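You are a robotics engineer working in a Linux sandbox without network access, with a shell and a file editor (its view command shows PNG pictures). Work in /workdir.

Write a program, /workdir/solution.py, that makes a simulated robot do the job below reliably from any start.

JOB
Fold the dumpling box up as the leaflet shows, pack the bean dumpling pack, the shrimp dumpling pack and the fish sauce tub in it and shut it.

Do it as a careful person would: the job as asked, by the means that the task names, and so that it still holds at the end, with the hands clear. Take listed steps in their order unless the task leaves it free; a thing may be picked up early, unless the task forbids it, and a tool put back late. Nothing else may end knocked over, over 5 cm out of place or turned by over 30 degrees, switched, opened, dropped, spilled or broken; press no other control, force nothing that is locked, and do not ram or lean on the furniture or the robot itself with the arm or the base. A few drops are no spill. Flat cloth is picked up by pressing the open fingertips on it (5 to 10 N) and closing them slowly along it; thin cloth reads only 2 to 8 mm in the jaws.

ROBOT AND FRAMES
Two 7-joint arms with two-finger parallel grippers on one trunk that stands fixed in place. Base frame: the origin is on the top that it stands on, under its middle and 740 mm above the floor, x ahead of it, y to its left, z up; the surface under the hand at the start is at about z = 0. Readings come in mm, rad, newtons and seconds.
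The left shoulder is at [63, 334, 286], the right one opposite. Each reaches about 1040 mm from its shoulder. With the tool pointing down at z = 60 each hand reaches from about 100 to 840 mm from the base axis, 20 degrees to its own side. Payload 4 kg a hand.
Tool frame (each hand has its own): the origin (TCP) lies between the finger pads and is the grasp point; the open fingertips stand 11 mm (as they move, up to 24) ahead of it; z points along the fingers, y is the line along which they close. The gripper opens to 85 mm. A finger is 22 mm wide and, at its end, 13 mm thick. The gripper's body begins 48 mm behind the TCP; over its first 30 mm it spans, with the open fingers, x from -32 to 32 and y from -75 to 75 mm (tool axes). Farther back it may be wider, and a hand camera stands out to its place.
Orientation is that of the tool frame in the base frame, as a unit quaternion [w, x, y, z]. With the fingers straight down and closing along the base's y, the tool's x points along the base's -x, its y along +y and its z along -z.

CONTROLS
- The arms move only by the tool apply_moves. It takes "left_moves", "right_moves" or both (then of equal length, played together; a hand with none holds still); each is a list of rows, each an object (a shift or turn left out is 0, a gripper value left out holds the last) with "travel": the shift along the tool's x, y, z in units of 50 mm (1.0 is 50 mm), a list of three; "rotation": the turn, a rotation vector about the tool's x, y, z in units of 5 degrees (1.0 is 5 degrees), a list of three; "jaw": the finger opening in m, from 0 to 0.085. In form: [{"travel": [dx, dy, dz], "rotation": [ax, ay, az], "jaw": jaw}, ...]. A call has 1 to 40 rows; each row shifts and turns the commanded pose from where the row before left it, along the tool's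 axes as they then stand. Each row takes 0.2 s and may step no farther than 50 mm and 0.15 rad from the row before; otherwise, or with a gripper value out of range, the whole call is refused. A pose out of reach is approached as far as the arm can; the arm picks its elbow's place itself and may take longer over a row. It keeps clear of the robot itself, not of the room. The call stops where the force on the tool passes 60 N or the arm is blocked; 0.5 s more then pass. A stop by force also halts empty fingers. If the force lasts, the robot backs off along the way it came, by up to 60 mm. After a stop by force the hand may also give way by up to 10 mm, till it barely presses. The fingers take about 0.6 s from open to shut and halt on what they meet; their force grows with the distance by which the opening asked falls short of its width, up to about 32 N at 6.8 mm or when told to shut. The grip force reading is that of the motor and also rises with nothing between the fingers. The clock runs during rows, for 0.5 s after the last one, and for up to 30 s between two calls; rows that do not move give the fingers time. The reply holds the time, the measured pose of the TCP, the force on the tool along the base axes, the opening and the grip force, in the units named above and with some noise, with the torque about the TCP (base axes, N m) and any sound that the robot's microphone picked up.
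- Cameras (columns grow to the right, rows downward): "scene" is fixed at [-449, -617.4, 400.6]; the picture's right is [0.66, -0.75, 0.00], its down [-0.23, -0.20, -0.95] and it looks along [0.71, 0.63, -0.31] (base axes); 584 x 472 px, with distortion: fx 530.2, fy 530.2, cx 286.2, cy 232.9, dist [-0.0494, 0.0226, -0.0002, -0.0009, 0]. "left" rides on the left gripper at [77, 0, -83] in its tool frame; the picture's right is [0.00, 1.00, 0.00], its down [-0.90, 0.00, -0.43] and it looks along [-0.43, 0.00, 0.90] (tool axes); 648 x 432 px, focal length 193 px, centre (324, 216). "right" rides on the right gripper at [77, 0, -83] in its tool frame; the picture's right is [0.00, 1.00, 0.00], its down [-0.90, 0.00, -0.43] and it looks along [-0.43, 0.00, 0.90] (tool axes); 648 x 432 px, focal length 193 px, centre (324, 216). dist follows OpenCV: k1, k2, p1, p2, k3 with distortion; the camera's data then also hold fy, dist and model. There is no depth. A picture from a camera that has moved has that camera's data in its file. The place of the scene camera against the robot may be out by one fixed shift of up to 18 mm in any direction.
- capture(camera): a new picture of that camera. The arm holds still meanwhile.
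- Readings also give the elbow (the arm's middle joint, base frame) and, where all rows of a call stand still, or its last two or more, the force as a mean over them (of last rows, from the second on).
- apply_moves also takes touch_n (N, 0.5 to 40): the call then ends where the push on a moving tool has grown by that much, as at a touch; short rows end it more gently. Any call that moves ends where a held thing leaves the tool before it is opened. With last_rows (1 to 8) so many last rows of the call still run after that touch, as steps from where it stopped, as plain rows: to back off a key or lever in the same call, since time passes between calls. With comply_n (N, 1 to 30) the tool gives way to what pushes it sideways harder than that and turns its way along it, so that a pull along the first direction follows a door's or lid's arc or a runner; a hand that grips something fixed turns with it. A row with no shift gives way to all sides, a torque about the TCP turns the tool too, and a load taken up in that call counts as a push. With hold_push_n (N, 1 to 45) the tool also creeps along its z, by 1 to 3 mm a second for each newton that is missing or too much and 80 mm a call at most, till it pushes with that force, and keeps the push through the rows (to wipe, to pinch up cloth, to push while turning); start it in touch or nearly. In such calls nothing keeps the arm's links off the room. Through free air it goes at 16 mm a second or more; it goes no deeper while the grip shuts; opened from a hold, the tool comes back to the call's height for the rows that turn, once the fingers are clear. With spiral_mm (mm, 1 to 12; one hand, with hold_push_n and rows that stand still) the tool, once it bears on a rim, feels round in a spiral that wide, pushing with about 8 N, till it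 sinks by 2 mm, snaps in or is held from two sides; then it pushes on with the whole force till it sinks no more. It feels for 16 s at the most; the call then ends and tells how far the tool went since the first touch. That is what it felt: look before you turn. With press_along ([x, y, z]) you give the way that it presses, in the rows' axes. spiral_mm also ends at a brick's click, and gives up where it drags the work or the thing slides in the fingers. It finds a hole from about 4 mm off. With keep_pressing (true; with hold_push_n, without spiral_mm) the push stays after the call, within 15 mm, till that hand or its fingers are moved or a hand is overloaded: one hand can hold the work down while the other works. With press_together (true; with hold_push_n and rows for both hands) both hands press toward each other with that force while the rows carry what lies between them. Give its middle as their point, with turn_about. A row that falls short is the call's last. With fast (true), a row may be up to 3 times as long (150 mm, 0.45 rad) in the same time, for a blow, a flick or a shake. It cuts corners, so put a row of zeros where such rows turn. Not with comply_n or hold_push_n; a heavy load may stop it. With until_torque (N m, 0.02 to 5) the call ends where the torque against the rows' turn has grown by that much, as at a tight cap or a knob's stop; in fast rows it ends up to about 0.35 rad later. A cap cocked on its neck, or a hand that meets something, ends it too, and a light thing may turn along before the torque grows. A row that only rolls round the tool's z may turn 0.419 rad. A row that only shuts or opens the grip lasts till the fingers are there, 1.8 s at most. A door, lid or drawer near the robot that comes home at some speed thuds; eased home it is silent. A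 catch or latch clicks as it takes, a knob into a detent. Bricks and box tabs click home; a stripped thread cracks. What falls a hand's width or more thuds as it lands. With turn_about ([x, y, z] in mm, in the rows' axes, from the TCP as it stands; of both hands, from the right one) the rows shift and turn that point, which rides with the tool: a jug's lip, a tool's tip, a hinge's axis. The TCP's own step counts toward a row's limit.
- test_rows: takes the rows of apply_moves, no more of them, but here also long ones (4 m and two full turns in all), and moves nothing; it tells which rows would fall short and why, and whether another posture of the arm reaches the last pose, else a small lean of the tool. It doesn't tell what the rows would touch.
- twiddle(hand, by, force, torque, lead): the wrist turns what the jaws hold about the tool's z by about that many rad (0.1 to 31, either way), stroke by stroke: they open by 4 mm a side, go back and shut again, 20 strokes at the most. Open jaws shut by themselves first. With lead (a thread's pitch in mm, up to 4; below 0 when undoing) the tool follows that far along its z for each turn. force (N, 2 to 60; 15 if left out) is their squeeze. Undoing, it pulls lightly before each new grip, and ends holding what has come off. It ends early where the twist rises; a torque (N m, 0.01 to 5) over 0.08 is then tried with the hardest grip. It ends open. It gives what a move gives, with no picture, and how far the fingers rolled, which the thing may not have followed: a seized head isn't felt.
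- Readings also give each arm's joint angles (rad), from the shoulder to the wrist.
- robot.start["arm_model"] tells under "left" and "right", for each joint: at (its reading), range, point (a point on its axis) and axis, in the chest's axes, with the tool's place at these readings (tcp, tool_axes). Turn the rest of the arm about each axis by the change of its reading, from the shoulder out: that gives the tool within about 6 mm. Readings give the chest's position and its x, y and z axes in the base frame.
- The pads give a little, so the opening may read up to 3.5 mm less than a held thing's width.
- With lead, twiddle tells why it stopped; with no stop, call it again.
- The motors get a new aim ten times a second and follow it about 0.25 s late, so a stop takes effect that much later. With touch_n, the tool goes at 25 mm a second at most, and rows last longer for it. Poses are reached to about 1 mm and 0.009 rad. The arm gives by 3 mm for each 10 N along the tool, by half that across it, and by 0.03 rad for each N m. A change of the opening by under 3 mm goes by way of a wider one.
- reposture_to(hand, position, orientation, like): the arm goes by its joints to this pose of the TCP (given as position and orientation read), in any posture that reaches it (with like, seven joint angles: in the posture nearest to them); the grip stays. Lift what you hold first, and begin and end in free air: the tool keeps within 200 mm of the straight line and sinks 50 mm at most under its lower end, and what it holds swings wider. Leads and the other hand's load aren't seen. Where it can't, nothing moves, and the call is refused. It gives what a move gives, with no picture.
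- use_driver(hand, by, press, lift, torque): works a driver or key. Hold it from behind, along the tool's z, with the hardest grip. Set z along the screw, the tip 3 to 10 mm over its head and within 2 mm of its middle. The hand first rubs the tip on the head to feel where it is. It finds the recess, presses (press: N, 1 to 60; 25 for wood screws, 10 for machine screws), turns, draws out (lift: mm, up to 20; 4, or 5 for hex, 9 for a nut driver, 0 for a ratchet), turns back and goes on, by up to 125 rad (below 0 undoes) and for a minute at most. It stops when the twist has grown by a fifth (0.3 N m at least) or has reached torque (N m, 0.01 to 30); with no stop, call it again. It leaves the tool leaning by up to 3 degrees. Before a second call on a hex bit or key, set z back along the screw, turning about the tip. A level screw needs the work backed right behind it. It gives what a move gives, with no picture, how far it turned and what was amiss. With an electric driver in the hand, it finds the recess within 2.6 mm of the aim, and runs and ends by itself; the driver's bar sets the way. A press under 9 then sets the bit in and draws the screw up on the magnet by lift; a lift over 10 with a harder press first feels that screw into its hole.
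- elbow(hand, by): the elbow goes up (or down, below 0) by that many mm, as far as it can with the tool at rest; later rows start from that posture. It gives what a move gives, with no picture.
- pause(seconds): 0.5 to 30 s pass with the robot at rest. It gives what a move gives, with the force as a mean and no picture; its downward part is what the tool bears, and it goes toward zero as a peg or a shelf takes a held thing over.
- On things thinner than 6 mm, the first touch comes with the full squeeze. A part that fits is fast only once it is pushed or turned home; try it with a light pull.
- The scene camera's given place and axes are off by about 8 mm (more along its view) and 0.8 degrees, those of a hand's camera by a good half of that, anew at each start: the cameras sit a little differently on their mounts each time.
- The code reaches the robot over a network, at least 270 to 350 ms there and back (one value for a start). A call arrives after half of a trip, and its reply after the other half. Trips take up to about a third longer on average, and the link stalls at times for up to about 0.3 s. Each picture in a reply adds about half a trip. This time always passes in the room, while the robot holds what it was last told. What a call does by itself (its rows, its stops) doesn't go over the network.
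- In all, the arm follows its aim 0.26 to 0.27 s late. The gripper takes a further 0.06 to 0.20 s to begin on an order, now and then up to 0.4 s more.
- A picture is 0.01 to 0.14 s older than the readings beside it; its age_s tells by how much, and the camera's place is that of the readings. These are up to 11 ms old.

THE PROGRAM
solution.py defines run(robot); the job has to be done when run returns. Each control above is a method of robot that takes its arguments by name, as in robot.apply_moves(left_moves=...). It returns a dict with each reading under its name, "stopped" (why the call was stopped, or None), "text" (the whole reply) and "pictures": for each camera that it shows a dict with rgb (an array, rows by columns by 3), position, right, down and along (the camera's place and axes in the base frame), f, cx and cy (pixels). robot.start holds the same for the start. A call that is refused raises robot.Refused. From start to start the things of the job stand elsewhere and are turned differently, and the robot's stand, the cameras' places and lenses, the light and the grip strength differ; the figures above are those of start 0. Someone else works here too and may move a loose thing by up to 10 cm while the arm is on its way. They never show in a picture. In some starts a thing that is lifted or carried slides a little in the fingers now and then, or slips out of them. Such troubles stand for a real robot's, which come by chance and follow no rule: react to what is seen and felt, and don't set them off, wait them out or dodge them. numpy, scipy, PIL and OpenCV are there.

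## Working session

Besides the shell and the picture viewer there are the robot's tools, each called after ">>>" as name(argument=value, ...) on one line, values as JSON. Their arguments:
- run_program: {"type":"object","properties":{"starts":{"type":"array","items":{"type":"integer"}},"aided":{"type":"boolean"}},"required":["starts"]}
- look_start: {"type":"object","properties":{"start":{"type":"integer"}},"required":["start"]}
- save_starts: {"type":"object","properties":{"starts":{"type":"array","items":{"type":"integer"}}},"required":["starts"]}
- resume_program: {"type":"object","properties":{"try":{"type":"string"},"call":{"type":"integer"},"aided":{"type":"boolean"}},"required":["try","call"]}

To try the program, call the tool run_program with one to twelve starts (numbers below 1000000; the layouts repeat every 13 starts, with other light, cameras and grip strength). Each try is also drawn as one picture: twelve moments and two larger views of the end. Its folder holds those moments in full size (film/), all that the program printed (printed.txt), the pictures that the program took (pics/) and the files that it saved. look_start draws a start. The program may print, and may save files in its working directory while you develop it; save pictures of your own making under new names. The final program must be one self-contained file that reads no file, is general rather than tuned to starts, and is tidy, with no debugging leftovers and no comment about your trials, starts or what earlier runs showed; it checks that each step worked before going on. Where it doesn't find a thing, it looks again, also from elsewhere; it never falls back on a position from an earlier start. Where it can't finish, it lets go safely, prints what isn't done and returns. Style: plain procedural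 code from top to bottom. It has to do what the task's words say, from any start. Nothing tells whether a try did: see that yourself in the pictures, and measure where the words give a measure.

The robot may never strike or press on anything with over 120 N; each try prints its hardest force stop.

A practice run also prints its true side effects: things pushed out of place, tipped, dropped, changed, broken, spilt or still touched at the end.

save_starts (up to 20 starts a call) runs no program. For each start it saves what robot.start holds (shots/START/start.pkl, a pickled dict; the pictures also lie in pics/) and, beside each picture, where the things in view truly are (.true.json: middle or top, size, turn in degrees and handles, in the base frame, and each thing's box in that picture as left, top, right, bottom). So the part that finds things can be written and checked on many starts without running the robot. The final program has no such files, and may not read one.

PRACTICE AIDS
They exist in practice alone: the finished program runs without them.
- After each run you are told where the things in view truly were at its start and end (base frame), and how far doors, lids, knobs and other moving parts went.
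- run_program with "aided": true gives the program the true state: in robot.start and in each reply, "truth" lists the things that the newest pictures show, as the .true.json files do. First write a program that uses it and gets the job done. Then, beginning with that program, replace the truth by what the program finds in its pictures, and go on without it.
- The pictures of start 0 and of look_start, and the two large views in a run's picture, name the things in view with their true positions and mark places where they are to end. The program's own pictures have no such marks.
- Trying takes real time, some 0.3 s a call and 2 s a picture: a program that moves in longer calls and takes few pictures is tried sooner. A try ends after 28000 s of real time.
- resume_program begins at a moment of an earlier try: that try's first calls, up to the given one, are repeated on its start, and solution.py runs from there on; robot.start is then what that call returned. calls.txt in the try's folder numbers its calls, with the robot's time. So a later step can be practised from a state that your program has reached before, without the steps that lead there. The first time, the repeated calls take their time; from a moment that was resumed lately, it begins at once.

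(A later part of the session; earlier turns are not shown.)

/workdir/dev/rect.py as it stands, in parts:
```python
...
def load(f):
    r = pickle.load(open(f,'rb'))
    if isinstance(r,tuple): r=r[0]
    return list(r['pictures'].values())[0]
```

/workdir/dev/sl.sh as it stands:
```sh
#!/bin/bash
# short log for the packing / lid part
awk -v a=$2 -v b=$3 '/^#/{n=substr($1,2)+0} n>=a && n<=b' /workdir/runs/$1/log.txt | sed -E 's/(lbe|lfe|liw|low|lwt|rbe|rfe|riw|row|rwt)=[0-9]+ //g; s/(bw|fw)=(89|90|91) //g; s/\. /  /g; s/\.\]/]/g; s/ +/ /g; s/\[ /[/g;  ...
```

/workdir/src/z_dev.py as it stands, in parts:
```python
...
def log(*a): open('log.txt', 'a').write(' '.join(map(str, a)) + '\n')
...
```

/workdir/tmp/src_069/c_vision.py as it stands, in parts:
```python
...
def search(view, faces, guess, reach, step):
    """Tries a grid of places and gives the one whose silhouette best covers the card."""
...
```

```bash
cd /workdir && dev/sl.sh 071_start1043 275 330 200
```

```text
#275 pick_up B[445 342 1] y0 t0 | l [-267.8 -432 60.3] e[-2 -0.4 0.3] F[-0.2 0.4 0.1] g85.0 
SPIN left -62.76 [109.9 31.2 88.1 110.5 -33.4 71.5 -88.4]
#276 pack_item B[445 342 1] y0 t0 | l [-159.9 -287.4 230.4] e[-84.5 -112.7 0.4] F[-0.4 0 0.3] g85.0 
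#277 pack_item B[445 342 1] y0 t0 
#278 lies_in_box llw=1 B[445 342 1] y0 t0 | l [-25.5 3 170.1] e[-0.5 3 0.1] F[0.2 0.3 -0.4] g85.0 
#279 PIC pack_items/pack_item/lies_in_box ('bean', [447.0, 343.0, 11.0], -8.0, 0) ('shri', [449.0, 343.0, 28.0], -7.0, 0) ('fish', [236.0, -236.0, 20.0], -26.0, 79)
 >> tub 359.98 257.06 0.0 0.01 98.26 0.0
 >> tub 359.98 257.06 0.0 0.01 96.90 0.0
 >> tub 359.98 257.06 0.0 0.01 95.50 0.0
#280 lies_in_box llw=1 B[445 342 1] y0 t0 | l [-33.5 -2.1 171.6] e[1.5 -2.1 1.6] F[-0.5 0 -0] g85.0 
#281 PIC pack_items/pack_item/lies_in_box ('bean', [447.0, 343.0, 11.0], -8.0, 0) ('shri', [449.0, 343.0, 28.0], -7.0, 0) ('fish', [236.0, -236.0, 20.0], -26.0, 79)
 >> tub 359.98 257.06 0.0 0.01 97.90 0.0
 >> tub 359.98 257.06 0.0 0.01 97.00 0.0
 >> tub 359.98 257.06 0.0 0.01 95.40 0.0
#282 pack_item B[445 342 1] y0 t0 | l [-75.7 -176.2 229.5] e[-0.5 -1.4 -0.5] F[0.1 -0.4 0] g85.0 
#283 find_item B[445 342 1] y0 t0 | l [-277 -432 239.1] e[-1.2 -0.5 -0.9] F[-0.2 -0.2 -0.1] g85.0 
#284 PIC pack_items/pack_item/find_item ('bean', [447.0, 343.0, 11.0], -8.0, 0) ('shri', [449.0, 343.0, 28.0], -7.0, 0) ('fish', [236.0, -236.0, 20.0], -26.0, 79)
 >> tub -180.0 -430.0 0.0 0.01 0.0 0.0
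#285 find_item B[445 342 1] y0 t0 | l [-255.2 -542.8 239.3] e[0.8 -1.2 -0.7] F[-0.3 -0.3 0.1] g85.0 
#286 PIC pack_items/pack_item/find_item ('bean', [447.0, 343.0, 11.0], -8.0, 0) ('shri', [449.0, 343.0, 28.0], -7.0, 0) ('fish', [236.0, -236.0, 20.0], -26.0, 79)
 >> tub -180.0 -430.0 -0.0 0.01 21.63 -1.68
#287 find_item B[445 342 1] y0 t0 | l [-176.2 -230.9 239.3] e[-0.8 0.8 -0.7] F[0.4 0.9 -0.2] g85.0 
#288 PIC pack_items/pack_item/find_item ('bean', [447.0, 343.0, 11.0], -8.0, 0) ('shri', [449.0, 343.0, 28.0], -7.0, 0) ('fish', [236.0, -236.0, 20.0], -26.0, 79)
 >> tub -180.0 -430.0 -0.0 0.01 91.67 -0.17
#289 find_item B[445 342 1] y0 t0 | l [-176.4 -231.8 239.8] e[-1 -0.1 -0.2] F[-0 -0.1 -0.1] g85.0 
#290 PIC pack_items/pack_item/find_item ('bean', [447.0, 343.0, 11.0], -8.0, 0) ('shri', [449.0, 343.0, 28.0], -7.0, 0) ('fish', [236.0, -236.0, 20.0], -26.0, 79)
 >> tub -180.0 -430.0 0.0 0.01 0.0 0.0
#291 find_item B[445 342 1] y0 t0 | l [-286.9 -482.2 239.9] e[-1 -0.7 -0.1] F[-0.8 -0.7 0.2] g85.0 
#292 PIC pack_items/pack_item/find_item ('bean', [447.0, 343.0, 11.0], -8.0, 0) ('shri', [449.0, 343.0, 28.0], -7.0, 0) ('fish', [236.0, -236.0, 20.0], -26.0, 79)
 >> tub -180.0 -430.0 0.0 0.01 0.0 0.0
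#293 pack_item B[445 342 1] y0 t0 | l [-87.2 -187.2 231] e[-12 -12.4 1] F[-0.1 -0.8 -0.3] g85.0 
#294 pack_item B[445 342 1] y0 t0 
#295 lies_in_box llw=1 B[445 342 1] y0 t0 | l [-24.8 5.1 171.3] e[0.2 5.1 1.3] F[0.3 0.6 -0.2] g85.0 
#296 PIC pack_items/pack_item/lies_in_box ('bean', [447.0, 343.0, 11.0], -8.0, 0) ('shri', [449.0, 343.0, 28.0], -7.0, 0) ('fish', [236.0, -236.0, 20.0], -26.0, 79)
 >> tub 359.98 257.06 0.0 0.01 98.00 0.0
 >> tub 359.98 257.06 0.0 0.01 96.56 0.0
 >> tub 359.98 257.06 0.0 0.01 95.31 0.0
#297 lies_in_box llw=1 B[445 342 1] y0 t0 | l [-36.3 -1.3 169.1] e[-1.3 -1.3 -0.9] F[-0.3 0.3 -0.1] g85.0 
#298 PIC pack_items/pack_item/lies_in_box ('bean', [447.0, 343.0, 11.0], -8.0, 0) ('shri', [449.0, 343.0, 28.0], -7.0, 0) ('fish', [236.0, -236.0, 20.0], -26.0, 79)
 >> tub 359.98 257.06 0.0 0.01 98.79 0.0
 >> tub 359.98 257.06 0.0 0.01 98.41 0.0
 >> tub 359.98 257.06 0.0 0.01 96.75 0.0
#299 pack_item B[445 342 1] y0 t0 | l [-73.6 -174.5 229.2] e[1.6 0.3 -0.8] F[0.6 0.2 0.5] g85.0 
#300 find_item B[445 342 1] y0 t0 | l [-256.5 -540.8 241] e[-0.5 0.8 1] F[-0.4 -0.3 0] g85.0 
#301 PIC pack_items/pack_item/find_item ('bean', [447.0, 343.0, 11.0], -8.0, 0) ('shri', [449.0, 343.0, 28.0], -7.0, 0) ('fish', [236.0, -236.0, 20.0], -26.0, 79)
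 >> tub -180.0 -430.0 -0.0 0.01 20.69 -11.33
#302 find_item B[445 342 1] y0 t0 | l [-177 -229.9 238.2] e[-1.6 1.8 -1.8] F[0.2 0.6 -0.2] g85.0 
#303 PIC pack_items/pack_item/find_item ('bean', [447.0, 343.0, 11.0], -8.0, 0) ('shri', [449.0, 343.0, 28.0], -7.0, 0) ('fish', [236.0, -236.0, 20.0], -26.0, 79)
 >> tub -180.0 -430.0 0.0 0.01 92.39 0.0
#304 find_item B[445 342 1] y0 t0 | l [-174.7 -233.3 240.2] e[0.7 -1.6 0.2] F[-0 -0.1 0] g85.0 
#305 PIC pack_items/pack_item/find_item ('bean', [447.0, 343.0, 11.0], -8.0, 0) ('shri', [449.0, 343.0, 28.0], -7.0, 0) ('fish', [236.0, -236.0, 20.0], -26.0, 79)
 >> tub -180.0 -430.0 0.0 0.01 0.0 0.0
#306 find_item B[445 342 1] y0 t0 | l [-284.5 -479.5 240] e[1.4 2 0] F[-0.3 -0.5 -0.1] g85.0 
#307 PIC pack_items/pack_item/find_item ('bean', [447.0, 343.0, 11.0], -8.0, 0) ('shri', [449.0, 343.0, 28.0], -7.0, 0) ('fish', [236.0, -236.0, 20.0], -26.0, 79)
 >> tub -180.0 -430.0 0.0 0.01 0.0 0.0
#308 find_item B[445 342 1] y0 t0 | l [-275.9 -432.2 239.8] e[-0.1 -0.6 -0.2] F[0.2 -0.1 -0.2] g85.0 
#309 PIC pack_items/pack_item/find_item ('bean', [447.0, 343.0, 11.0], -8.0, 0) ('shri', [449.0, 343.0, 28.0], -7.0, 0) ('fish', [236.0, -236.0, 20.0], -26.0, 79)
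 >> tub -180.0 -430.0 0.0 0.01 0.0 0.0
#310 pack_item B[445 342 1] y0 t0 | l [-77.2 -175.7 229] e[-2 -0.9 -1] F[-0.3 0.9 0] g85.0 
#311 lies_in_box llw=1 B[445 342 1] y0 t0 | l [-27.7 1.3 171.3] e[-2.7 1.3 1.3] F[0.4 0.4 -0.3] g85.0 
#312 PIC pack_items/pack_item/lies_in_box ('bean', [447.0, 343.0, 11.0], -8.0, 0) ('shri', [449.0, 343.0, 28.0], -7.0, 0) ('fish', [236.0, -236.0, 20.0], -26.0, 79)
 >> tub 359.98 257.06 0.0 0.01 97.37 0.0
 >> tub 359.98 257.06 0.0 0.01 96.35 0.0
 >> tub 359.98 257.06 0.0 0.01 95.27 0.0
#313 lies_in_box llw=1 B[445 342 1] y0 t0 | l [-35.9 -1 168.4] e[-0.9 -1 -1.6] F[0.1 -0.1 -0.2] g85.0 
#314 PIC pack_items/pack_item/lies_in_box ('bean', [447.0, 343.0, 11.0], -8.0, 0) ('shri', [449.0, 343.0, 28.0], -7.0, 0) ('fish', [236.0, -236.0, 20.0], -26.0, 79)
 >> tub 359.98 257.06 0.0 0.01 98.09 0.0
 >> tub 359.98 257.06 0.0 0.01 97.65 0.0
 >> tub 359.98 257.06 0.0 0.01 95.61 0.0
#315 pack_item B[445 342 1] y0 t0 | l [-73.3 -175.4 231] e[1.9 -0.6 1] F[-0.1 0.3 -0.2] g85.0 
#316 find_item B[445 342 1] y0 t0 | l [-174 -233.1 241.1] e[1.4 -1.4 1.1] F[-0.1 -0.2 0.3] g85.0 
#317 PIC pack_items/pack_item/find_item ('bean', [447.0, 343.0, 11.0], -8.0, 0) ('shri', [449.0, 343.0, 28.0], -7.0, 0) ('fish', [236.0, -236.0, 20.0], -26.0, 79)
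 >> tub -180.0 -430.0 0.0 0.01 91.17 0.0
#318 find_item B[445 342 1] y0 t0 | l [-174.6 -233.3 240.3] e[0.8 -1.6 0.3] F[0.3 -0.1 -0.3] g85.0 
#319 PIC pack_items/pack_item/find_item ('bean', [447.0, 343.0, 11.0], -8.0, 0) ('shri', [449.0, 343.0, 28.0], -7.0, 0) ('fish', [236.0, -236.0, 20.0], -26.0, 79)
 >> tub -180.0 -430.0 0.0 0.01 0.0 0.0
#320 find_item B[445 342 1] y0 t0 | l [-285.1 -483.7 240.1] e[0.8 -2.2 0.1] F[-0.2 -0.4 0.1] g85.0 
#321 PIC pack_items/pack_item/find_item ('bean', [447.0, 343.0, 11.0], -8.0, 0) ('shri', [449.0, 343.0, 28.0], -7.0, 0) ('fish', [236.0, -236.0, 20.0], -26.0, 79)
 >> tub -180.0 -430.0 0.0 0.01 0.0 0.0
#322 find_item B[445 342 1] y0 t0 | l [-275.6 -432.1 241.1] e[0.2 -0.5 1.1] F[-0.1 0.2 -0.3] g85.0 
#323 PIC pack_items/pack_item/find_item ('bean', [447.0, 343.0, 11.0], -8.0, 0) ('shri', [449.0, 343.0, 28.0], -7.0, 0) ('fish', [236.0, -236.0, 20.0], -26.0, 79)
 >> tub -180.0 -430.0 0.0 0.01 0.0 0.0
#324 find_item B[445 342 1] y0 t0 | l [-254.4 -541.4 240.2] e[1.6 0.2 0.2] F[0 0.1 -0.1] g85.0 
#325 PIC pack_items/pack_item/find_item ('bean', [447.0, 343.0, 11.0], -8.0, 0) ('shri', [449.0, 343.0, 28.0], -7.0, 0) ('fish', [236.0, -236.0, 20.0], -26.0, 79)
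 >> tub -180.0 -430.0 -0.0 0.01 20.05 -18.26
#326 pack_item B[445 342 1] y0 t0 | l [-77.4 -172.9 230.1] e[-2.2 1.9 0.1] F[-0.3 0.1 0.2] g85.0 
#327 lies_in_box llw=1 B[445 342 1] y0 t0 | l [-29.5 2.6 168.7] e[-4.5 2.6 -1.3] F[0.4 0.7 -0.1] g85.0 
#328 PIC pack_items/pack_item/lies_in_box ('bean', [447.0, 343.0, 11.0], -8.0, 0) ('shri', [449.0, 343.0, 28.0], -7.0, 0) ('fish', [236.0, -236.0, 20.0], -26.0, 79)
 >> tub 359.98 257.06 0.0 0.01 97.95 0.0
 >> tub 359.98 257.06 0.0 0.01 96.42 0.0
 >> tub 359.98 257.06 0.0 0.01 94.74 0.0
#329 lies_in_box llw=1 B[445 342 1] y0 t0 | l [-35.6 0.6 171.5] e[-0.6 0.6 1.5] F[0.3 -0.1 0.2] g85.0 
#330 PIC pack_items/pack_item/lies_in_box ('bean', [447.0, 343.0, 11.0], -8.0, 0) ('shri', [449.0, 343.0, 28.0], -7.0, 0) ('fish', [236.0, -236.0, 20.0], -26.0, 79)
 >> tub 359.98 257.06 0.0 0.01 98.45 0.0
 >> tub 359.98 257.06 0.0 0.01 97.99 0.0
 >> tub 359.98 257.06 0.0 0.01 95.89 0.0
```

```bash
cd /workdir && dev/sl.sh 071_start1043 262 275 260; cat dev/pv.py; ls runs/071_start1043 | head -80
```

```text
#262 set_down B[445 342 1] y0 t0 | l [-4.6 2.1 109.8] e[0.4 1 -0.9] F[0 0.1 0.2] g65.9 
#263 lies_in_box llw=1 B[445 342 1] y0 t0 | l [-25.6 1.3 168.6] e[-0.6 1.3 -1.4] F[-0.4 -0 0.8] g85.1 
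#264 PIC pack_items/pack_item/lies_in_box ('bean', [447.0, 343.0, 11.0], -8.0, 0) ('shri', [449.0, 343.0, 28.0], -7.0, 0) ('fish', [190.0, -185.0, 9.0], 179.0, 0)
 >> shrimp dumpling pack [449.2 342.7 -6.3] 0.98
#265 pack_item B[445 342 1] y0 t0 | l [-76.8 -171.4 233.1] e[-1.6 3.4 3.1] F[0.8 -0.1 0.1] g85.1 
#266 find_item B[445 342 1] y0 t0 | l [-285.8 -480.2 241.1] e[0.1 1.3 1.1] F[-1 0 0.2] g85.1 
#267 find_item B[445 342 1] y0 t0 
#268 PIC pack_items/pack_item/find_item ('bean', [447.0, 343.0, 11.0], -8.0, 0) ('shri', [449.0, 343.0, 28.0], -7.0, 0) ('fish', [190.0, -185.0, 9.0], 179.0, 0)
 >> tub 190.0 -186.0 0.25 1.13 0.89 0.16
 >> grasp (3.89, (36.35), array([188.3, -183 , 25.8, -60 , -3.5, 6.1]), 7, 44)
 >> grasp (3.89, (36.35), array([188.3, -183 , 25.8, -60 , -3.5, 6.1]), 7, 44)
#269 pick_up B[445 342 1] y0 t0 | l [-263.8 -511.2 125.6] e[-0.1 2.8 0.5] F[-0.2 -0.6 0.2] g85.1 
#270 PIC pack_items/pack_item/pick_up ('bean', [447.0, 343.0, 11.0], -8.0, 0) ('shri', [449.0, 343.0, 28.0], -7.0, 0) ('fish', [190.0, -185.0, 9.0], 179.0, 0)
 >> tub 189.60 -183.2 0.24 1.04 0.89 0.16
 >> grasp (3.89, (37.21), array([187.3, -182 , 25.8, -60 , -3.5, 6.1]), 7, 44)
#271 pick_up B[445 342 1] y0 t0 | l [-259.2 -521.6 68.1] e[2.2 -2.8 -2.4] F[0.1 -0.1 -0.6] g85.1 
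#272 pick_up B[445 342 1] y0 t0 | l [-258.8 -525.5 27.1] e[-0.1 -1.9 1.3] F[-0.3 0.4 1.8] g85.1 
#273 grip B[445 342 1] y0 t0 | l [-258.3 -525.5 25.6] e[0.4 -1.9 -0.2] F[0.1 -0.1 0.6] g36.1 
#274 pick_up B[445 342 1] y0 t0 | l [-261.8 -520.2 59] e[-1.1 0.4 -1.5] F[-0.1 0.2 0.1] g85.0 
#275 pick_up B[445 342 1] y0 t0 | l [-267.8 -432 60.3] e[-2 -0.4 0.3] F[-0.2 0.4 0.1] g85.0 
SPIN left -62.76 [109.9 31.2 88.1 110.5 -33.4 71.5 -88.4]
import sys,pickle,glob,cv2,numpy as np
ims=[]
for a in sys.argv[1:]:
    d,n=a.split(':'); d=sorted(glob.glob('/workdir/runs/'+d+'*'))[0]
    if n[0]=='f': im=cv2.imread(sorted(glob.glob(d+'/film/*'))[int(n[1:])])
    else: im=list(pickle.load(open('%s/p%03d.pkl'%(d,int(n)),'rb'))[0]['pictures'].values())[0]['rgb'][...,::-1].copy()
    ims.append(cv2.resize(im,(648,432)))
c=min(2,len(ims))
while len(ims)%c: ims.append(ims[0]*0)
cv2.imwrite('/workdir/tmp/a.png',np.vstack([np.hstack(ims[i:i+c]) for i in range(0,len(ims),c)]))
calls.txt
film
film.png
log.txt
p006.pkl
p008.pkl
p010.pkl
p015.pkl
p018.pkl
p020.pkl
p034.pkl
p036.pkl
p047.pkl
p059.pkl
p082.pkl
p083.pkl
p109.pkl
p115.pkl
p118.pkl
p156.pkl
p201.pkl
p225.pkl
p230.pkl
p232.pkl
p245.pkl
p249.pkl
p251.pkl
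p264.pkl
p268.pkl
p270.pkl
p279.pkl
p281.pkl
p284.pkl
p286.pkl
p288.pkl
p290.pkl
p292.pkl
p296.pkl
p298.pkl
p301.pkl
p303.pkl
p305.pkl
p307.pkl
p309.pkl
p312.pkl
p314.pkl
p317.pkl
p319.pkl
p321.pkl
p323.pkl
p325.pkl
p328.pkl
p330.pkl
p334.pkl
p336.pkl
p338.pkl
p340.pkl
p342.pkl
p345.pkl
p347.pkl
p351.pkl
p353.pkl
p355.pkl
p357.pkl
p359.pkl
p363.pkl
p365.pkl
p368.pkl
p370.pkl
p372.pkl
p374.pkl
p376.pkl
p380.pkl
p382.pkl
pics
printed.txt
solution.py
state_000.pkl
state_004.pkl
state_010.pkl
```

```bash
cd /workdir && python3 dev/pv.py 071_start1043:268 071_start1043:270 071_start1043:284 071_start1043:286 071_start1043:292 071_start1043:288; sed -n 268,276p runs/071_start1043/calls.txt | cut -c1-300; cat runs/071_start1043/printed.txt | tail -20 | cut -c1-400
```

```text
268 666.9 s capture
269 674.4 s apply_moves
270 674.7 s capture
271 678.3 s apply_moves
272 681.4 s apply_moves
273 683.7 s apply_moves
274 685.6 s apply_moves
275 687.8 s apply_moves
276 696.8 s apply_moves
Stopped: the fish sauce tub could not be put in the box. Not done: pack the three items; shut the lid
```

View /workdir/tmp/a.png

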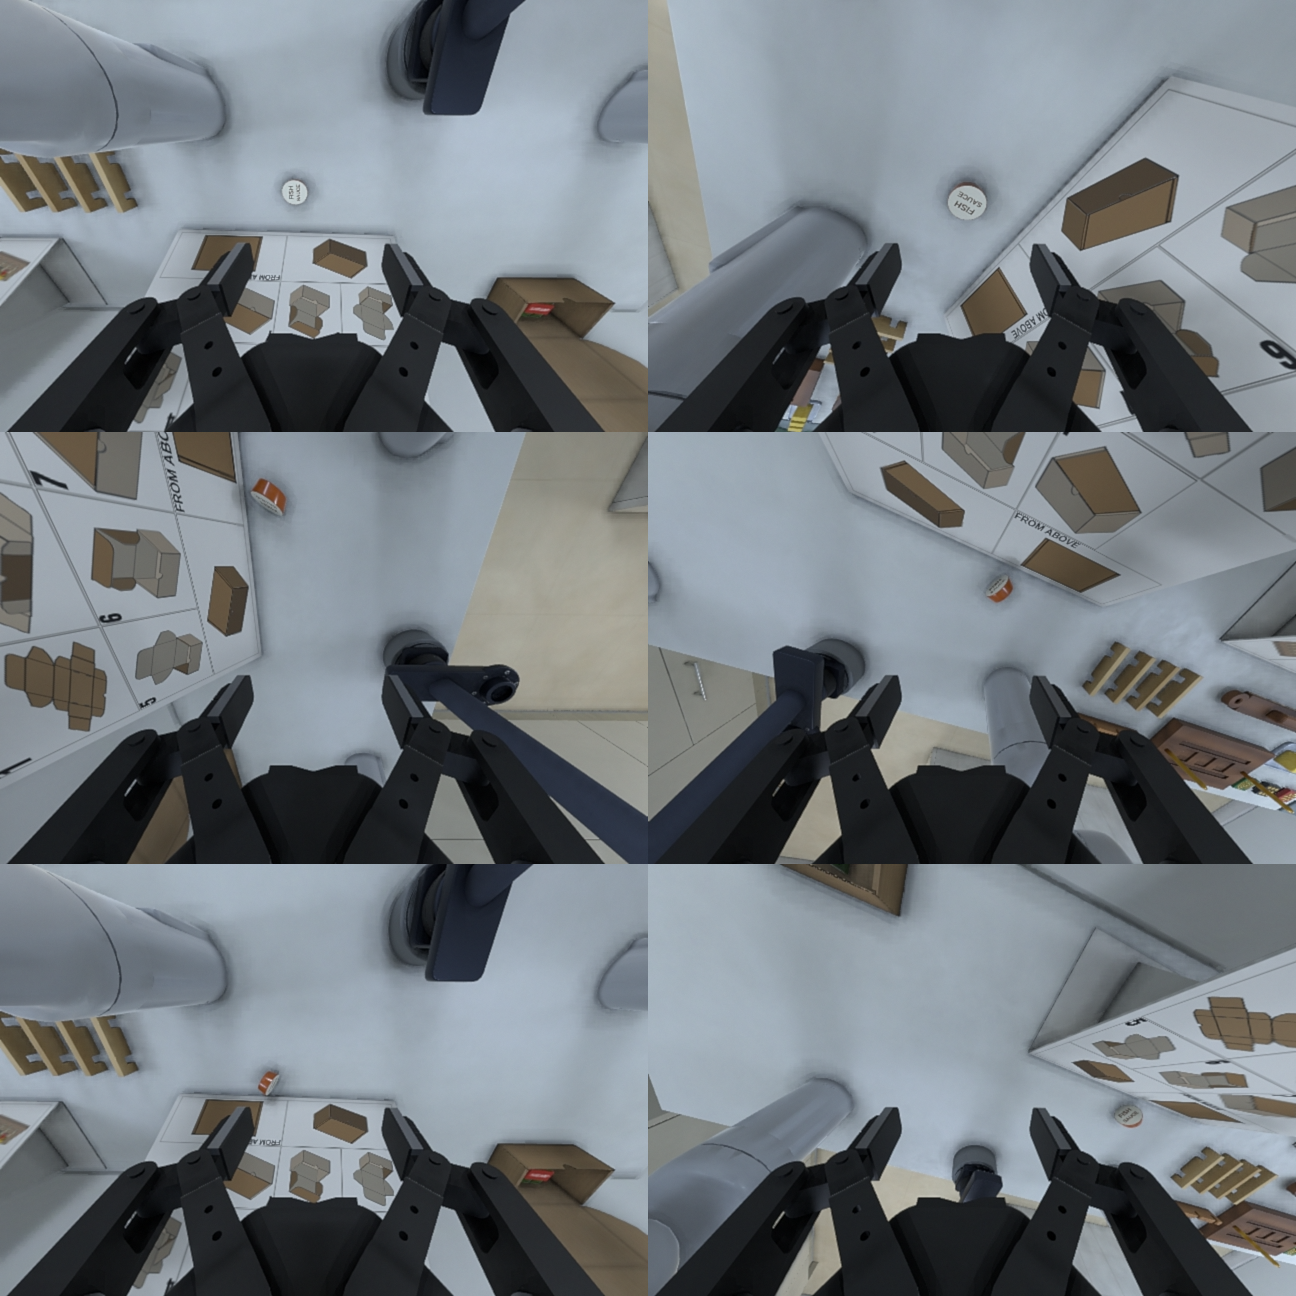

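```bash
cd /workdir && cat > tmp/tubs.py <<'E'
import glob,re,sys,os
for f in sorted(glob.glob('runs/0[5-7]*/log.txt')):
    L=open(f).read().split('\n')
    for i,l in enumerate(L):
        if 'PIC' in l and l.split()[2].endswith('pick_up') and i+2<len(L) and '>> tub' in L[i+1]:
            m=re.search(r"\('fish', \[([^\]]*)\], ([-\d.]+), (\d+)",l)
            out=[]
            for k in L[i+2:i+16]:
                if 'PIC' in k: break
                g=re.search(r'(\w+) (?:\w+=-?\d+ )*B.*\| l \[([^\]]*)\] e\[([^\]]*)\] F\[([^\]]*)\] g([\d.]+)(.*)',k)
                if g: out.append(g.group(1)[:2]+':'+g.group(5)+('!' if 'held' in g.group(6) else ''))
            gr=re.search(r'array\(\[([^\]]*)\]',L[i+2])
            print(f.split('/')[1][:14],l.split()[0],m and m.group(1)+' t'+m.group(3),'|',' '.join(L[i+1].split()[2:4])[:0],gr and re.sub(' +','',gr.group(1)),' '.join(out[2:]))
E
python3 tmp/tubs.py | cut -c1-200 | tail -90
```

```text
050_start10 #258 236.0, -163.0, 9.0 t0 |  232.4,-163.,25.8,0.,-7.,0. se:43.2 se:43.2 se:43.2 gr:56.2 se:56.2 li:84.7
050_start7 #260 198.0, -25.0, 9.0 t0 |  196.6,-22.7,25.8,-60.,-3.5,6.1 gr:43.5 pi:43.5 pi:43.5 pa:43.5 se:43.5 se:43.5 se:43.5 gr:56.4 se:56.4 li:85.2
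050_start8 #254 140.0, -99.0, 9.0 t0 |  137.3,-99.3,25.8,15.,-6.8,-1.8 se:43.6 se:43.6 se:43.6 gr:56.4 se:56.4 li:85.2
055_start13 #262 15.0, -201.0, 9.0 t0 |  12.5,-199.3,25.8,-15.,-6.8,1.8 se:43.5 se:43.5 se:43.5 gr:56.4 se:56.4 li:85.1
055_start14 #252 164.0, -104.0, 9.0 t0 |  160.1,-103.3,25.8,0.,-7.,0. pi:43.1 pa:43.1 se:43.1 se:43.1 se:43.1 gr:56.0 se:56.0 li:85.3
055_start15 #245 9.0, -230.0, 9.0 t0 |  6.8,-226.8,25.8,-45.,-4.9,4.9 se:43.2 se:43.2 gr:55.8 se:55.8
055_start17 #253 148.0, -301.0, 9.0 t0 |  152.1,-300.7,26.6,180.,13.,-0. se:43.5 se:43.5 se:43.5 gr:56.1 se:56.1 li:85.5
055_start18 #247 162.0, -319.0, 9.0 t0 |  167.6,-319.7,26.6,165.,12.6,-3.4 se:43.5 se:43.5 se:43.5 gr:55.8 se:55.8 li:85.4
055_start19 #283 183.0, -201.0, 9.0 t0 |  182.2,-198.8,25.8,-60.,-3.5,6.1 se:43.6 se:43.6 se:43.6 gr:55.9 se:55.9
055_start20 #263 198.0, -25.0, 9.0 t0 |  196.9,-22.2,25.8,-60.,-3.5,6.1 gr:43.5 pi:43.5 pi:43.5 pa:43.5 se:43.5 se:43.5 se:43.5 gr:56.1 se:56.1
055_start21 #252 140.0, -99.0, 9.0 t0 |  137.1,-99.9,25.8,15.,-6.8,-1.8 se:43.7 se:43.7 se:43.7 gr:56.3 se:56.3 li:85.5
055_start22 #257 102.0, -209.0, 9.0 t0 |  101.2,-205.2,25.8,-75.,-1.8,6.8 se:43.1 se:43.1 se:43.1 gr:57.0 se:57.0
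055_start24 #247 206.0, -122.0, 9.0 t0 |  204.,-119.9,25.8,-45.,-4.9,4.9 gr:43.1 pi:43.1 pi:43.1 pa:43.1 se:43.1 se:43.1 se:43.1 gr:56.0 se:56.0
056_start27 #253 164.0, -104.0, 9.0 t0 |  161.4,-104.,25.8,0.,-7.,0. pi:43.2 pa:43.2 se:43.2 se:43.2 se:43.2 gr:56.2 se:56.2 li:84.6
056_start28 #249 9.0, -230.0, 9.0 t0 |  6.2,-228.2,25.8,-45.,-4.9,4.9 se:43.0 se:43.0 gr:56.1 se:56.1
056_start29 #288 189.0, -186.0, 9.0 t0 |  186.5,-183.2,25.8,-60.,-3.5,6.1 se:36.0 li:85.1
056_start29 #305 176.0, -105.0, 9.0 t0 |  173.9,-101.9,25.8,-60.,-3.5,6.1 gr:43.8 pi:43.8 pi:43.8 pa:43.8 se:43.8 se:43.8 se:43.8 gr:56.0 se:56.0
056_start30 #254 148.0, -301.0, 9.0 t0 |  152.,-301.,26.6,180.,13.,-0. se:43.5 se:43.5 se:43.5 gr:56.4 se:56.4 li:85.4
056_start31 #252 162.0, -319.0, 9.0 t0 |  167.3,-319.9,26.6,165.,12.6,-3.4 se:36.3 li:85.2
056_start31 #269 257.0, 87.0, 9.0 t0 |  255.1,88.5,25.8,-15.,-6.8,1.8 gr:43.4 pi:43.4 pi:43.4 pa:43.4 se:43.4 se:43.4 se:43.4 gr:55.7 se:55.7 li:85.2
056_start32 #261 183.0, -201.0, 9.0 t0 |  182.2,-198.8,25.8,-60.,-3.5,6.1 se:43.6 se:43.6 se:43.6 gr:55.7 se:55.7
056_start33 #251 198.0, -25.0, 9.0 t0 |  196.7,-21.8,25.8,-60.,-3.5,6.1 gr:43.7 pi:43.7 pi:43.7 pa:43.7 se:43.7 se:43.7 se:43.7 gr:56.5 se:56.5
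056_start34 #253 140.0, -99.0, 9.0 t0 |  137.2,-100.4,25.8,15.,-6.8,-1.8 se:43.7 se:43.7 se:43.7 gr:56.5 se:56.5 li:85.2
056_start35 #259 102.0, -209.0, 9.0 t0 |  101.1,-205.1,25.8,-75.,-1.8,6.8 se:36.4 li:84.9
056_start35 #276 194.0, -95.0, 9.0 t0 |  192.2,-91.8,25.8,-60.,-3.5,6.1 gr:43.8 pi:43.8 pi:43.8 pa:43.8 se:43.2 se:43.2 se:43.2 gr:55.9 se:55.9
056_start36 #252 236.0, -163.0, 9.0 t0 |  233.,-163.8,25.8,0.,-7.,0. se:36.0 li:85.3
056_start36 #269 234.0, 94.0, 9.0 t0 |  231.4,92.5,25.8,15.,-6.8,-1.8 gr:43.0 pi:43.0 pi:43.0 pa:43.0 se:43.0 se:43.0 se:43.0 gr:56.1 se:56.1 li:84.8
056_start37 #252 206.0, -122.0, 9.0 t0 |  203.4,-119.,25.8,-45.,-4.9,4.9 gr:43.2 pi:43.2 pi:43.2 pa:43.2 se:43.2 se:43.2 se:43.2 gr:56.3 se:56.3
056_start38 #251 203.0, -127.0, 9.0 t0 |  201.4,-124.6,25.8,-45.,-4.9,4.9 pi:84.7 pi:84.7 pa:84.7 li:84.7
056_start38 #266 154.0, -183.0, 9.0 t0 |  152.6,-180.,25.8,-60.,-3.5,6.1 se:43.7 se:43.7 se:43.7 gr:56.2 se:56.2
062_start27 #294 164.0, -104.0, 9.0 t0 |  161.4,-104.,25.8,0.,-7.,0. 
063_start1014 #251 15.0, -201.0, 9.0 t0 |  11.9,-200.6,25.8,-15.,-6.8,1.8 se:42.8 se:42.8 se:42.8 gr:56.5 se:56.5 li:85.2
063_start1017 #311 190.0, -185.0, 9.0 t0 |  188.2,-182.8,25.8,-60.,-3.5,6.1 li:85.2
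063_start1017 #327 129.0, -232.0, 9.0 t0 |  131.2,-230.7,25.8,210.,6.1,3.5 se:43.2 se:43.2 se:43.2 gr:56.0 se:56.0 li:85.4
063_start1027 #250 15.0, -201.0, 9.0 t0 |  12.7,-200.1,25.8,-15.,-6.8,1.8 li:85.2
063_start1052 #251 203.0, -127.0, 9.0 t0 |  201.5,-125.5,25.8,-45.,-4.9,4.9 gr:43.6 pi:43.6 pi:43.6 pa:43.6 fa:43.6 gr:50.3 fa:50.3 li:85.4
063_start1052 #274 402.0, 161.0, 9.0 t0 |  401.2,162.8,25.8,315.,-4.9,4.9 gr:43.4 pi:43.4 pi:43.4 pa:43.4 fa:43.4 gr:50.4 fa:50.4 li:85.3
063_start1071 #251 162.0, -319.0, 9.0 t0 |  167.2,-319.4,26.6,165.,12.6,-3.4 se:43.6 se:43.6 se:43.6 gr:56.6 se:56.6 li:85.1
064_start1021 #253 198.0, -25.0, 9.0 t0 |  196.7,-22.8,25.8,-60.,-3.5,6.1 gr:43.6 pi:43.6 pi:43.6 pa:36.3! se:36.3 li:85.1
064_start1055 #249 9.0, -230.0, 9.0 t0 |  6.,-227.6,25.8,-45.,-4.9,4.9 gr:49.8 fa:49.8 li:85.4
064_start1055 #268 220.0, 84.0, 9.0 t0 |  221.6,81.6,25.8,-45.,4.9,-4.9 gr:43.5 pi:43.5 pa:43.5 se:43.5 se:43.5 se:43.5 gr:55.9
064_start1068 #283 9.0, -230.0, 9.0 t0 |  7.2,-227.7,25.8,-45.,-4.9,4.9 se:43.3 se:43.3 gr:56.2 se:56.2
064_start1071 #248 162.0, -319.0, 9.0 t0 |  167.2,-319.4,26.6,165.,12.6,-3.4 se:43.3 se:43.3 se:43.3 gr:55.7 se:55.7 li:84.6
064_start1081 #302 9.0, -230.0, 9.0 t0 |  6.2,-227.2,25.8,-45.,-4.9,4.9 se:43.1 se:43.1 gr:57.1 se:57.1
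064_start1094 #252 9.0, -230.0, 9.0 t0 |  6.,-227.6,25.8,-45.,-4.9,4.9 se:43.4 se:43.4 gr:56.1 se:56.1
065_start1021 #254 198.0, -25.0, 9.0 t0 |  196.7,-23.,25.8,-60.,-3.5,6.1 gr:43.5 pi:43.5 pi:43.5 pa:43.6 se:43.6 se:43.6 se:43.6 gr:55.7 se:55.7
065_start1027 #270 15.0, -201.0, 9.0 t0 |  12.5,-199.8,25.8,-15.,-6.8,1.8 pa:43.7 se:43.7 se:43.7 se:43.7 gr:56.4 se:56.4
065_start1033 #253 183.0, -201.0, 9.0 t0 |  181.7,-197.8,25.8,-60.,-3.5,6.1 fa:43.1 gr:49.8 fa:49.8 li:84.9
065_start1033 #272 194.0, 2.0, 9.0 t0 |  192.9,5.6,25.8,-60.,-3.5,6.1 gr:36.2 pi:84.8 pi:84.8 pa:84.8 li:84.8
065_start1033 #288 142.0, 49.0, 9.0 t0 |  143.8,48.,25.8,150.,6.1,-3.5 gr:42.5 pi:42.5 pi:42.5 pa:42.5 fa:42.5 gr:50.0 fa:50.0 li:84.9
065_start1033 #307 196.0, 0.0, 9.0 t0 |  194.5,2.8,25.8,-60.,-3.5,6.1 gr:43.6 pi:43.6 pi:43.6 pa:43.6 se:35.8 li:85.1
065_start1033 #327 345.0, 149.0, 9.0 t0 |  343.2,151.8,25.8,315.,-4.9,4.9 gr:42.9 pi:42.9 pi:42.9 pa:42.9 se:42.9 se:42.9 se:42.9 gr:56.0 se:56.0 li:84.9
065_start1047 #253 198.0, -25.0, 9.0 t0 |  196.3,-22.6,25.8,-60.,-3.5,6.1 gr:43.5 pi:43.5 pi:43.5 pa:43.5 fa:43.5 gr:50.3 fa:50.3 li:85.6
065_start1047 #272 206.0, -3.0, 9.0 t0 |  204.2,-0.2,25.8,-45.,-4.9,4.9 gr:43.2 pi:43.2 pi:43.2 pa:43.2 fa:43.2 gr:50.0 fa:50.0 li:85.2
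065_start1047 #291 197.0, 12.0, 9.0 t0 |  195.1,14.,25.8,-45.,-4.9,4.9 gr:43.4 pi:43.4 pi:43.4 pa:43.4 se:43.4 se:43.4 se:43.4 gr:56.5 se:56.5
065_start1081 #247 9.0, -230.0, 9.0 t0 |  3.9,-226.6,26.6,-30.,-11.3,6.5 se:43.1 se:43.1 se:43.1 gr:56.7 se:56.7 li:85.1
066_start1040 #248 15.0, -201.0, 9.0 t0 |  12.9,-199.1,25.8,-15.,-6.8,1.8 fa:36.6! gr:50.5 fa:51.0 li:85.1
066_start1040 #268 193.0, 48.0, 9.0 t0 |  191.2,46.2,25.8,45.,-4.9,-4.9 gr:43.7 pi:43.7 pi:43.7 pa:43.7 fa:43.7 gr:50.1 fa:50.1 li:85.2
066_start1041 #277 164.0, -104.0, 9.0 t0 |  160.9,-104.,25.8,0.,-7.,0. gr:43.0 pi:43.0 pi:43.0 pa:43.0 fa:43.0 gr:50.0 fa:50.0 li:84.7
066_start1041 #296 203.0, -4.0, 9.0 t0 |  200.8,-1.5,25.8,-45.,-4.9,4.9 gr:43.6 pi:43.6 pi:43.6 pa:43.6 fa:43.6 gr:49.8 fa:49.8 li:85.4
066_start1041 #315 206.0, 47.0, 9.0 t0 |  204.2,48.8,25.8,-45.,-4.9,4.9 gr:42.8 pi:42.8 pi:42.8 pa:42.8 se:42.8 se:42.8 se:42.8 gr:56.8 se:56.8
066_start1044 #269 148.0, -301.0, 9.0 t0 |  152.6,-300.3,26.6,180.,13.,-0. fa:43.3 gr:50.0 fa:50.0 li:84.6
066_start1044 #287 198.0, -12.0, 9.0 t0 |  197.8,-9.,25.8,-60.,-3.5,6.1 gr:43.1 pi:43.1 pi:43.1 pa:43.1 fa:43.1 gr:49.4 fa:49.4 li:85.4
066_start1044 #307 183.0, 7.0, 9.0 t0 |  181.3,10.,25.8,-60.,-3.5,6.1 gr:42.8 pi:42.8 pi:42.8 pa:42.8 se:42.8 se:42.8 se:42.8 gr:57.0 se:57.0
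067_start1041 #277 164.0, -104.0, 9.0 t0 |  160.4,-104.,25.8,0.,-7.,0. pi:43.2 pi:43.2 pa:43.2 se:43.2 se:43.2 se:43.2 gr:55.9 se:55.9 li:84.7
067_start1043 #324 190.0, -184.0, 9.0 t0 |  189.4,-181.1,25.8,-60.,-3.5,6.1 se:43.2 se:43.2 se:43.2 gr:56.2 se:56.2
067_start1044 #267 148.0, -301.0, 9.0 t0 |  152.7,-300.8,26.6,180.,13.,-0. se:43.6 se:43.6 se:43.6 gr:56.0 se:56.0 li:85.3
067_start1047 #303 198.0, -25.0, 9.0 t0 |  196.1,-22.,25.8,-60.,-3.5,6.1 gr:43.5 pi:43.5 pi:43.5 pa:43.5 se:43.5 se:43.5 se:43.5 gr:56.3 se:56.3
070_start5005 #297 15.0, -201.0, 9.0 t0 |  17.5,-199.2,25.8,240.,3.5,6.1 se:43.8 se:43.8 se:43.8 gr:56.5 se:56.5 li:85.2
070_start5006 #266 164.0, -104.0, 9.0 t0 |  160.4,-104.,25.8,0.,-7.,0. pi:43.1 pa:43.1 se:43.1 se:43.1 se:43.1 gr:55.9 se:55.9 li:85.3
071_start1043 #270 190.0, -185.0, 9.0 t0 |  187.3,-182.,25.8,-60.,-3.5,6.1 li:85.0
071_start1094 #250 9.0, -230.0, 9.0 t0 |  3.9,-226.6,26.6,-30.,-11.3,6.5 se:43.6 se:43.6 se:43.6 gr:56.2 se:56.2 li:85.1
```

```bash
cd /workdir && dev/sl.sh 063_start1017 311 322 230 | grep -v ">>"; echo; dev/sl.sh 063_start1027 250 260 230| grep -v ">>"; echo; dev/sl.sh 065_start1033 272 283 230| grep -v ">>"; echo;  dev/sl.sh 056_start38 251 261 230| grep -v ">>"
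```

```text
#311 PIC pack_items/pack_item/pick_up ('bean', [444.0, 351.0, 11.0], 173.0, 180) ('shri', [447.0, 348.0, 28.0], -4.0, 0) ('fish', [190.0, -185.0, 9.0], 179.0, 0)
#312 pick_up B[444 349 1] y1 t0 | l [-266.5 -523.6 68.8] e[-1.3 0.4 -1.7] F[-0.2 -0 -0.7] g84.9 
#313 pick_up B[444 349 1] y1 t0 | l [-262.8 -529 26] e[-0.2 -0.1 0.2] F[-0.1 0.2 -0.4] g84.9 
#314 grip B[444 349 1] y1 t0 | l [-262.7 -529.1 26.1] e[-0 -0.2 0.2] F[0.1 -0.1 -0.4] g36.4 
#315 pick_up B[444 349 1] y1 t0 | l [-267.4 -523.3 86.2] e[-1.2 -0.7 0.7] F[-0 0.2 0.1] g85.2 
#316 pick_up B[444 349 1] y1 t0 | l [-269.8 -436.8 129.8] e[-0.3 -0.8 -0.2] F[-0 0.2 -0] g85.2 
SPIN left -62.87 [109.3 30.1 86.3 110.1 -31.9 70.7 -89.6]
#317 pack_item B[444 349 1] y1 t0 | l [-159.5 -292.4 230.9] e[-82.2 -119.6 0.9] F[0 -0.5 -0.2] g85.2 
#318 pack_item B[444 349 1] y1 t0 
#319 lies_in_box B[444 349 1] y1 t0 | l [-22.9 -0.8 170] e[2.1 -0.8 0] F[0.6 0.6 -0.7] g85.2 
#320 PIC pack_items/pack_item/lies_in_box ('bean', [444.0, 351.0, 11.0], 173.0, 180) ('shri', [447.0, 348.0, 28.0], -4.0, 0) ('fish', [129.0, -232.0, 9.0], 179.0, 0)
#321 lies_in_box B[444 349 1] y1 t0 | l [-34.1 -0.9 169.6] e[0.9 -0.9 -0.4] F[0.1 0.2 -0.2] g85.2 
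#322 PIC pack_items/pack_item/lies_in_box ('bean', [444.0, 351.0, 11.0], 173.0, 180) ('shri', [447.0, 348.0, 28.0], -4.0, 0) ('fish', [129.0, -232.0, 9.0], 179.0, 0)

#250 PIC pack_items/pack_item/pick_up ('bean', [447.0, 350.0, 11.0], 173.0, 0) ('shri', [431.0, 306.0, 21.0], -7.0, 156) ('fish', [15.0, -201.0, 9.0], -102.0, 0)
#251 pick_up B[445 349 1] y0 t0 | l [-271 -435.4 169.7] e[-0.3 0.4 -0.3] F[-0.1 0.4 -0.1] g85.1 
#252 pick_up B[445 349 1] y0 t0 | l [-443.6 -543.7 69.3] e[0.8 -1 -1.2] F[-0.3 0 -0.1] g85.1 
#253 pick_up B[445 349 1] y0 t0 | l [-438.2 -545 24.8] e[0.9 -0.8 -1] F[0.2 0.3 -0.2] g85.1 
#254 grip B[445 349 1] y0 t0 | l [-438.2 -545.2 25.2] e[0.5 -0.7 -0.2] F[-0.2 -0.1 0.1] g43.5 
#255 pick_up B[445 349 1] y0 t0 | l [-446.4 -542.6 84.7] e[-0.8 0.2 -0.2] F[0 0.3 -0.3] g43.5 
#256 pick_up B[445 349 1] y0 t0 | l [-318.1 -463.1 128.3] e[-47.1 -27.8 -1.7] F[1.2 -0.2 0.2] g35.9 ['stopped in row 10 (left hand): the held thing left the tool
#257 pick_up B[445 349 1] y0 t0 
#258 pack_item B[445 349 1] y0 t0 | l [-112.2 -219.5 229.4] e[-33.7 -45.6 -0.6] F[-0.5 -0.3 -0.1] g35.9 
#259 pack_item B[445 349 1] y0 t0 
#260 lies_in_box llw=1 B[445 349 1] y0 t0 | l [-27.6 -1 168.9] e[-2.6 -1.1 -1.1] F[0.2 0.2 -0.3] g85.2 

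#272 PIC pack_items/pack_item/pick_up ('bean', [447.0, 342.0, 11.0], -8.0, 0) ('shri', [449.0, 344.0, 28.0], -6.0, 0) ('fish', [194.0, 2.0, 9.0], -112.0, 0)
#273 pick_up B[445 342 1] y0 t0 | l [-256.4 -331 70.8] e[0 0.5 0.3] F[0.1 -0.3 -1] g84.9 
#274 pick_up B[445 342 1] y0 t0 | l [-254.6 -336.9 24.6] e[-0.9 -0.6 -1.2] F[-0.3 -0.2 -0] g84.9 
#275 grip B[445 342 1] y0 t0 | l [-254.5 -337 24.7] e[-0.4 -0.5 -0.6] F[-0.1 0.1 -0.1] g36.2 
#276 pick_up B[445 342 1] y0 t0 | l [-255.4 -333.2 59.5] e[1 -0.2 -0.3] F[-0 -0.1 0.1] g84.8 
#277 pick_up B[445 342 1] y0 t0 | l [-267.7 -430.9 60.9] e[-0.4 0.9 0.9] F[0.1 -0.7 0] g84.8 
SPIN left -61.84 [108.9 26.2 81.6 110.5 -28.2 67.8 -94.8]
#278 pack_item B[445 342 1] y0 t0 | l [-161.3 -288.5 230.5] e[-85 -114.6 0.5] F[-0.9 0.4 0] g84.8 
#279 pack_item B[445 342 1] y0 t0 
#280 lies_in_box B[445 342 1] y0 t0 | l [-24.7 1 170.4] e[0.3 1 0.4] F[0.3 0.4 -0.4] g84.8 
#281 PIC pack_items/pack_item/lies_in_box ('bean', [447.0, 342.0, 11.0], -8.0, 0) ('shri', [449.0, 344.0, 28.0], -6.0, 0) ('fish', [142.0, 49.0, 9.0], -110.0, 0)
#282 lies_in_box B[445 342 1] y0 t0 | l [-35 -0.9 171.5] e[-0 -0.9 1.5] F[0.3 0 0] g84.8 
#283 PIC pack_items/pack_item/lies_in_box ('bean', [447.0, 342.0, 11.0], -8.0, 0) ('shri', [449.0, 344.0, 28.0], -6.0, 0) ('fish', [142.0, 49.0, 9.0], -110.0, 0)

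#251 PIC pack_items/pack_item/pick_up ('bean', [442.0, 347.0, 11.0], -10.0, 0) ('shri', [446.0, 346.0, 28.0], 172.0, 0) ('fish', [203.0, -127.0, 9.0], 0.0, 0)
#252 pick_up B[442 345 1] y0 t0 | l [-246.7 -465.5 71.3] e[0.4 0.4 0.8] F[0.2 0.3 -0.8] g84.7 
#253 pick_up B[442 345 1] y0 t0 | l [-242.4 -468.8 26.1] e[0.9 1 0.3] F[0.6 0.2 1.8] g84.7 ['stopped in row 12 (left hand): the force on the tool changed by as much as was asked
#254 pick_up B[442 345 1] y0 t0 | l [-247.9 -463.9 86.1] e[-0.5 -0.3 0.4] F[-0 0.1 0.1] g84.7 
#255 pick_up B[442 345 1] y0 t0 | l [-265.6 -434.9 131.8] e[-1.1 0.2 1.8] F[-0.3 0.3 0.1] g84.7 
SPIN left -55.24 [108 31.4 89 111.1 -33.3 71.6 -93.3]
#256 pack_item B[442 345 1] y0 t0 | l [-148.3 -277.1 229.4] e[-74.8 -103 -0.6] F[-0.1 -0.9 0.3] g84.7 
#257 pack_item B[442 345 1] y0 t0 
#258 lies_in_box llw=1 B[442 345 1] y0 t0 | l [-24.4 -0 169.1] e[0.6 -0 -0.9] F[0.3 0.3 -0.6] g84.7 
#259 PIC pack_items/pack_item/lies_in_box ('bean', [442.0, 347.0, 11.0], -10.0, 0) ('shri', [446.0, 346.0, 28.0], 172.0, 0) ('fish', [154.0, -183.0, 9.0], 1.0, 0)
#260 lies_in_box llw=1 B[442 345 1] y0 t0 | l [-37 -1 170.1] e[-2 -1 0.1] F[0.1 -0.1 -0.2] g84.7 
#261 PIC pack_items/pack_item/lies_in_box ('bean', [442.0, 347.0, 11.0], -10.0, 0) ('shri', [446.0, 346.0, 28.0], 172.0, 0) ('fish', [154.0, -183.0, 9.0], 1.0, 0)
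```

```bash
cd /workdir; python3 - <<'E'
import json,glob
f=sorted(glob.glob('/workdir/shots/1043/pics/*left.true.json'))[0]
for t in (json.load(open(f)) if isinstance(json.load(open(f)),list) else json.load(open(f)).get('things',[])):
    if 'box' not in t['name']: print(t)
E
```

```text
{'name': 'bean dumpling pack', 'centre': [168.0, -77.0, 9.0], 'size': [70.0, 54.0, 18.0], 'yaw': 36.0, 'tilt': 0, 'foot_top_z': [0.0, 18.0], 'box': [0, 0, 48, 29]}
{'name': 'shrimp dumpling pack', 'centre': [79.0, -206.0, 9.0], 'size': [70.0, 54.0, 18.0], 'yaw': -174.0, 'tilt': 0, 'foot_top_z': [0.0, 18.0]}
{'name': 'fish sauce tub', 'centre': [215.0, 63.0, 11.0], 'size': [44.0, 44.0, 18.0], 'yaw': 164.0, 'tilt': 0, 'foot_top_z': [2.0, 20.0], 'box': [100, 8, 142, 50]}
{'name': 'leaflet', 'centre': [371.0, -208.0, 133.0], 'size': [420.0, 193.0, 265.0], 'yaw': -92.0, 'tilt': 0, 'foot_top_z': [0.0, 265.0], 'box': [0, 81, 151, 197]}
```

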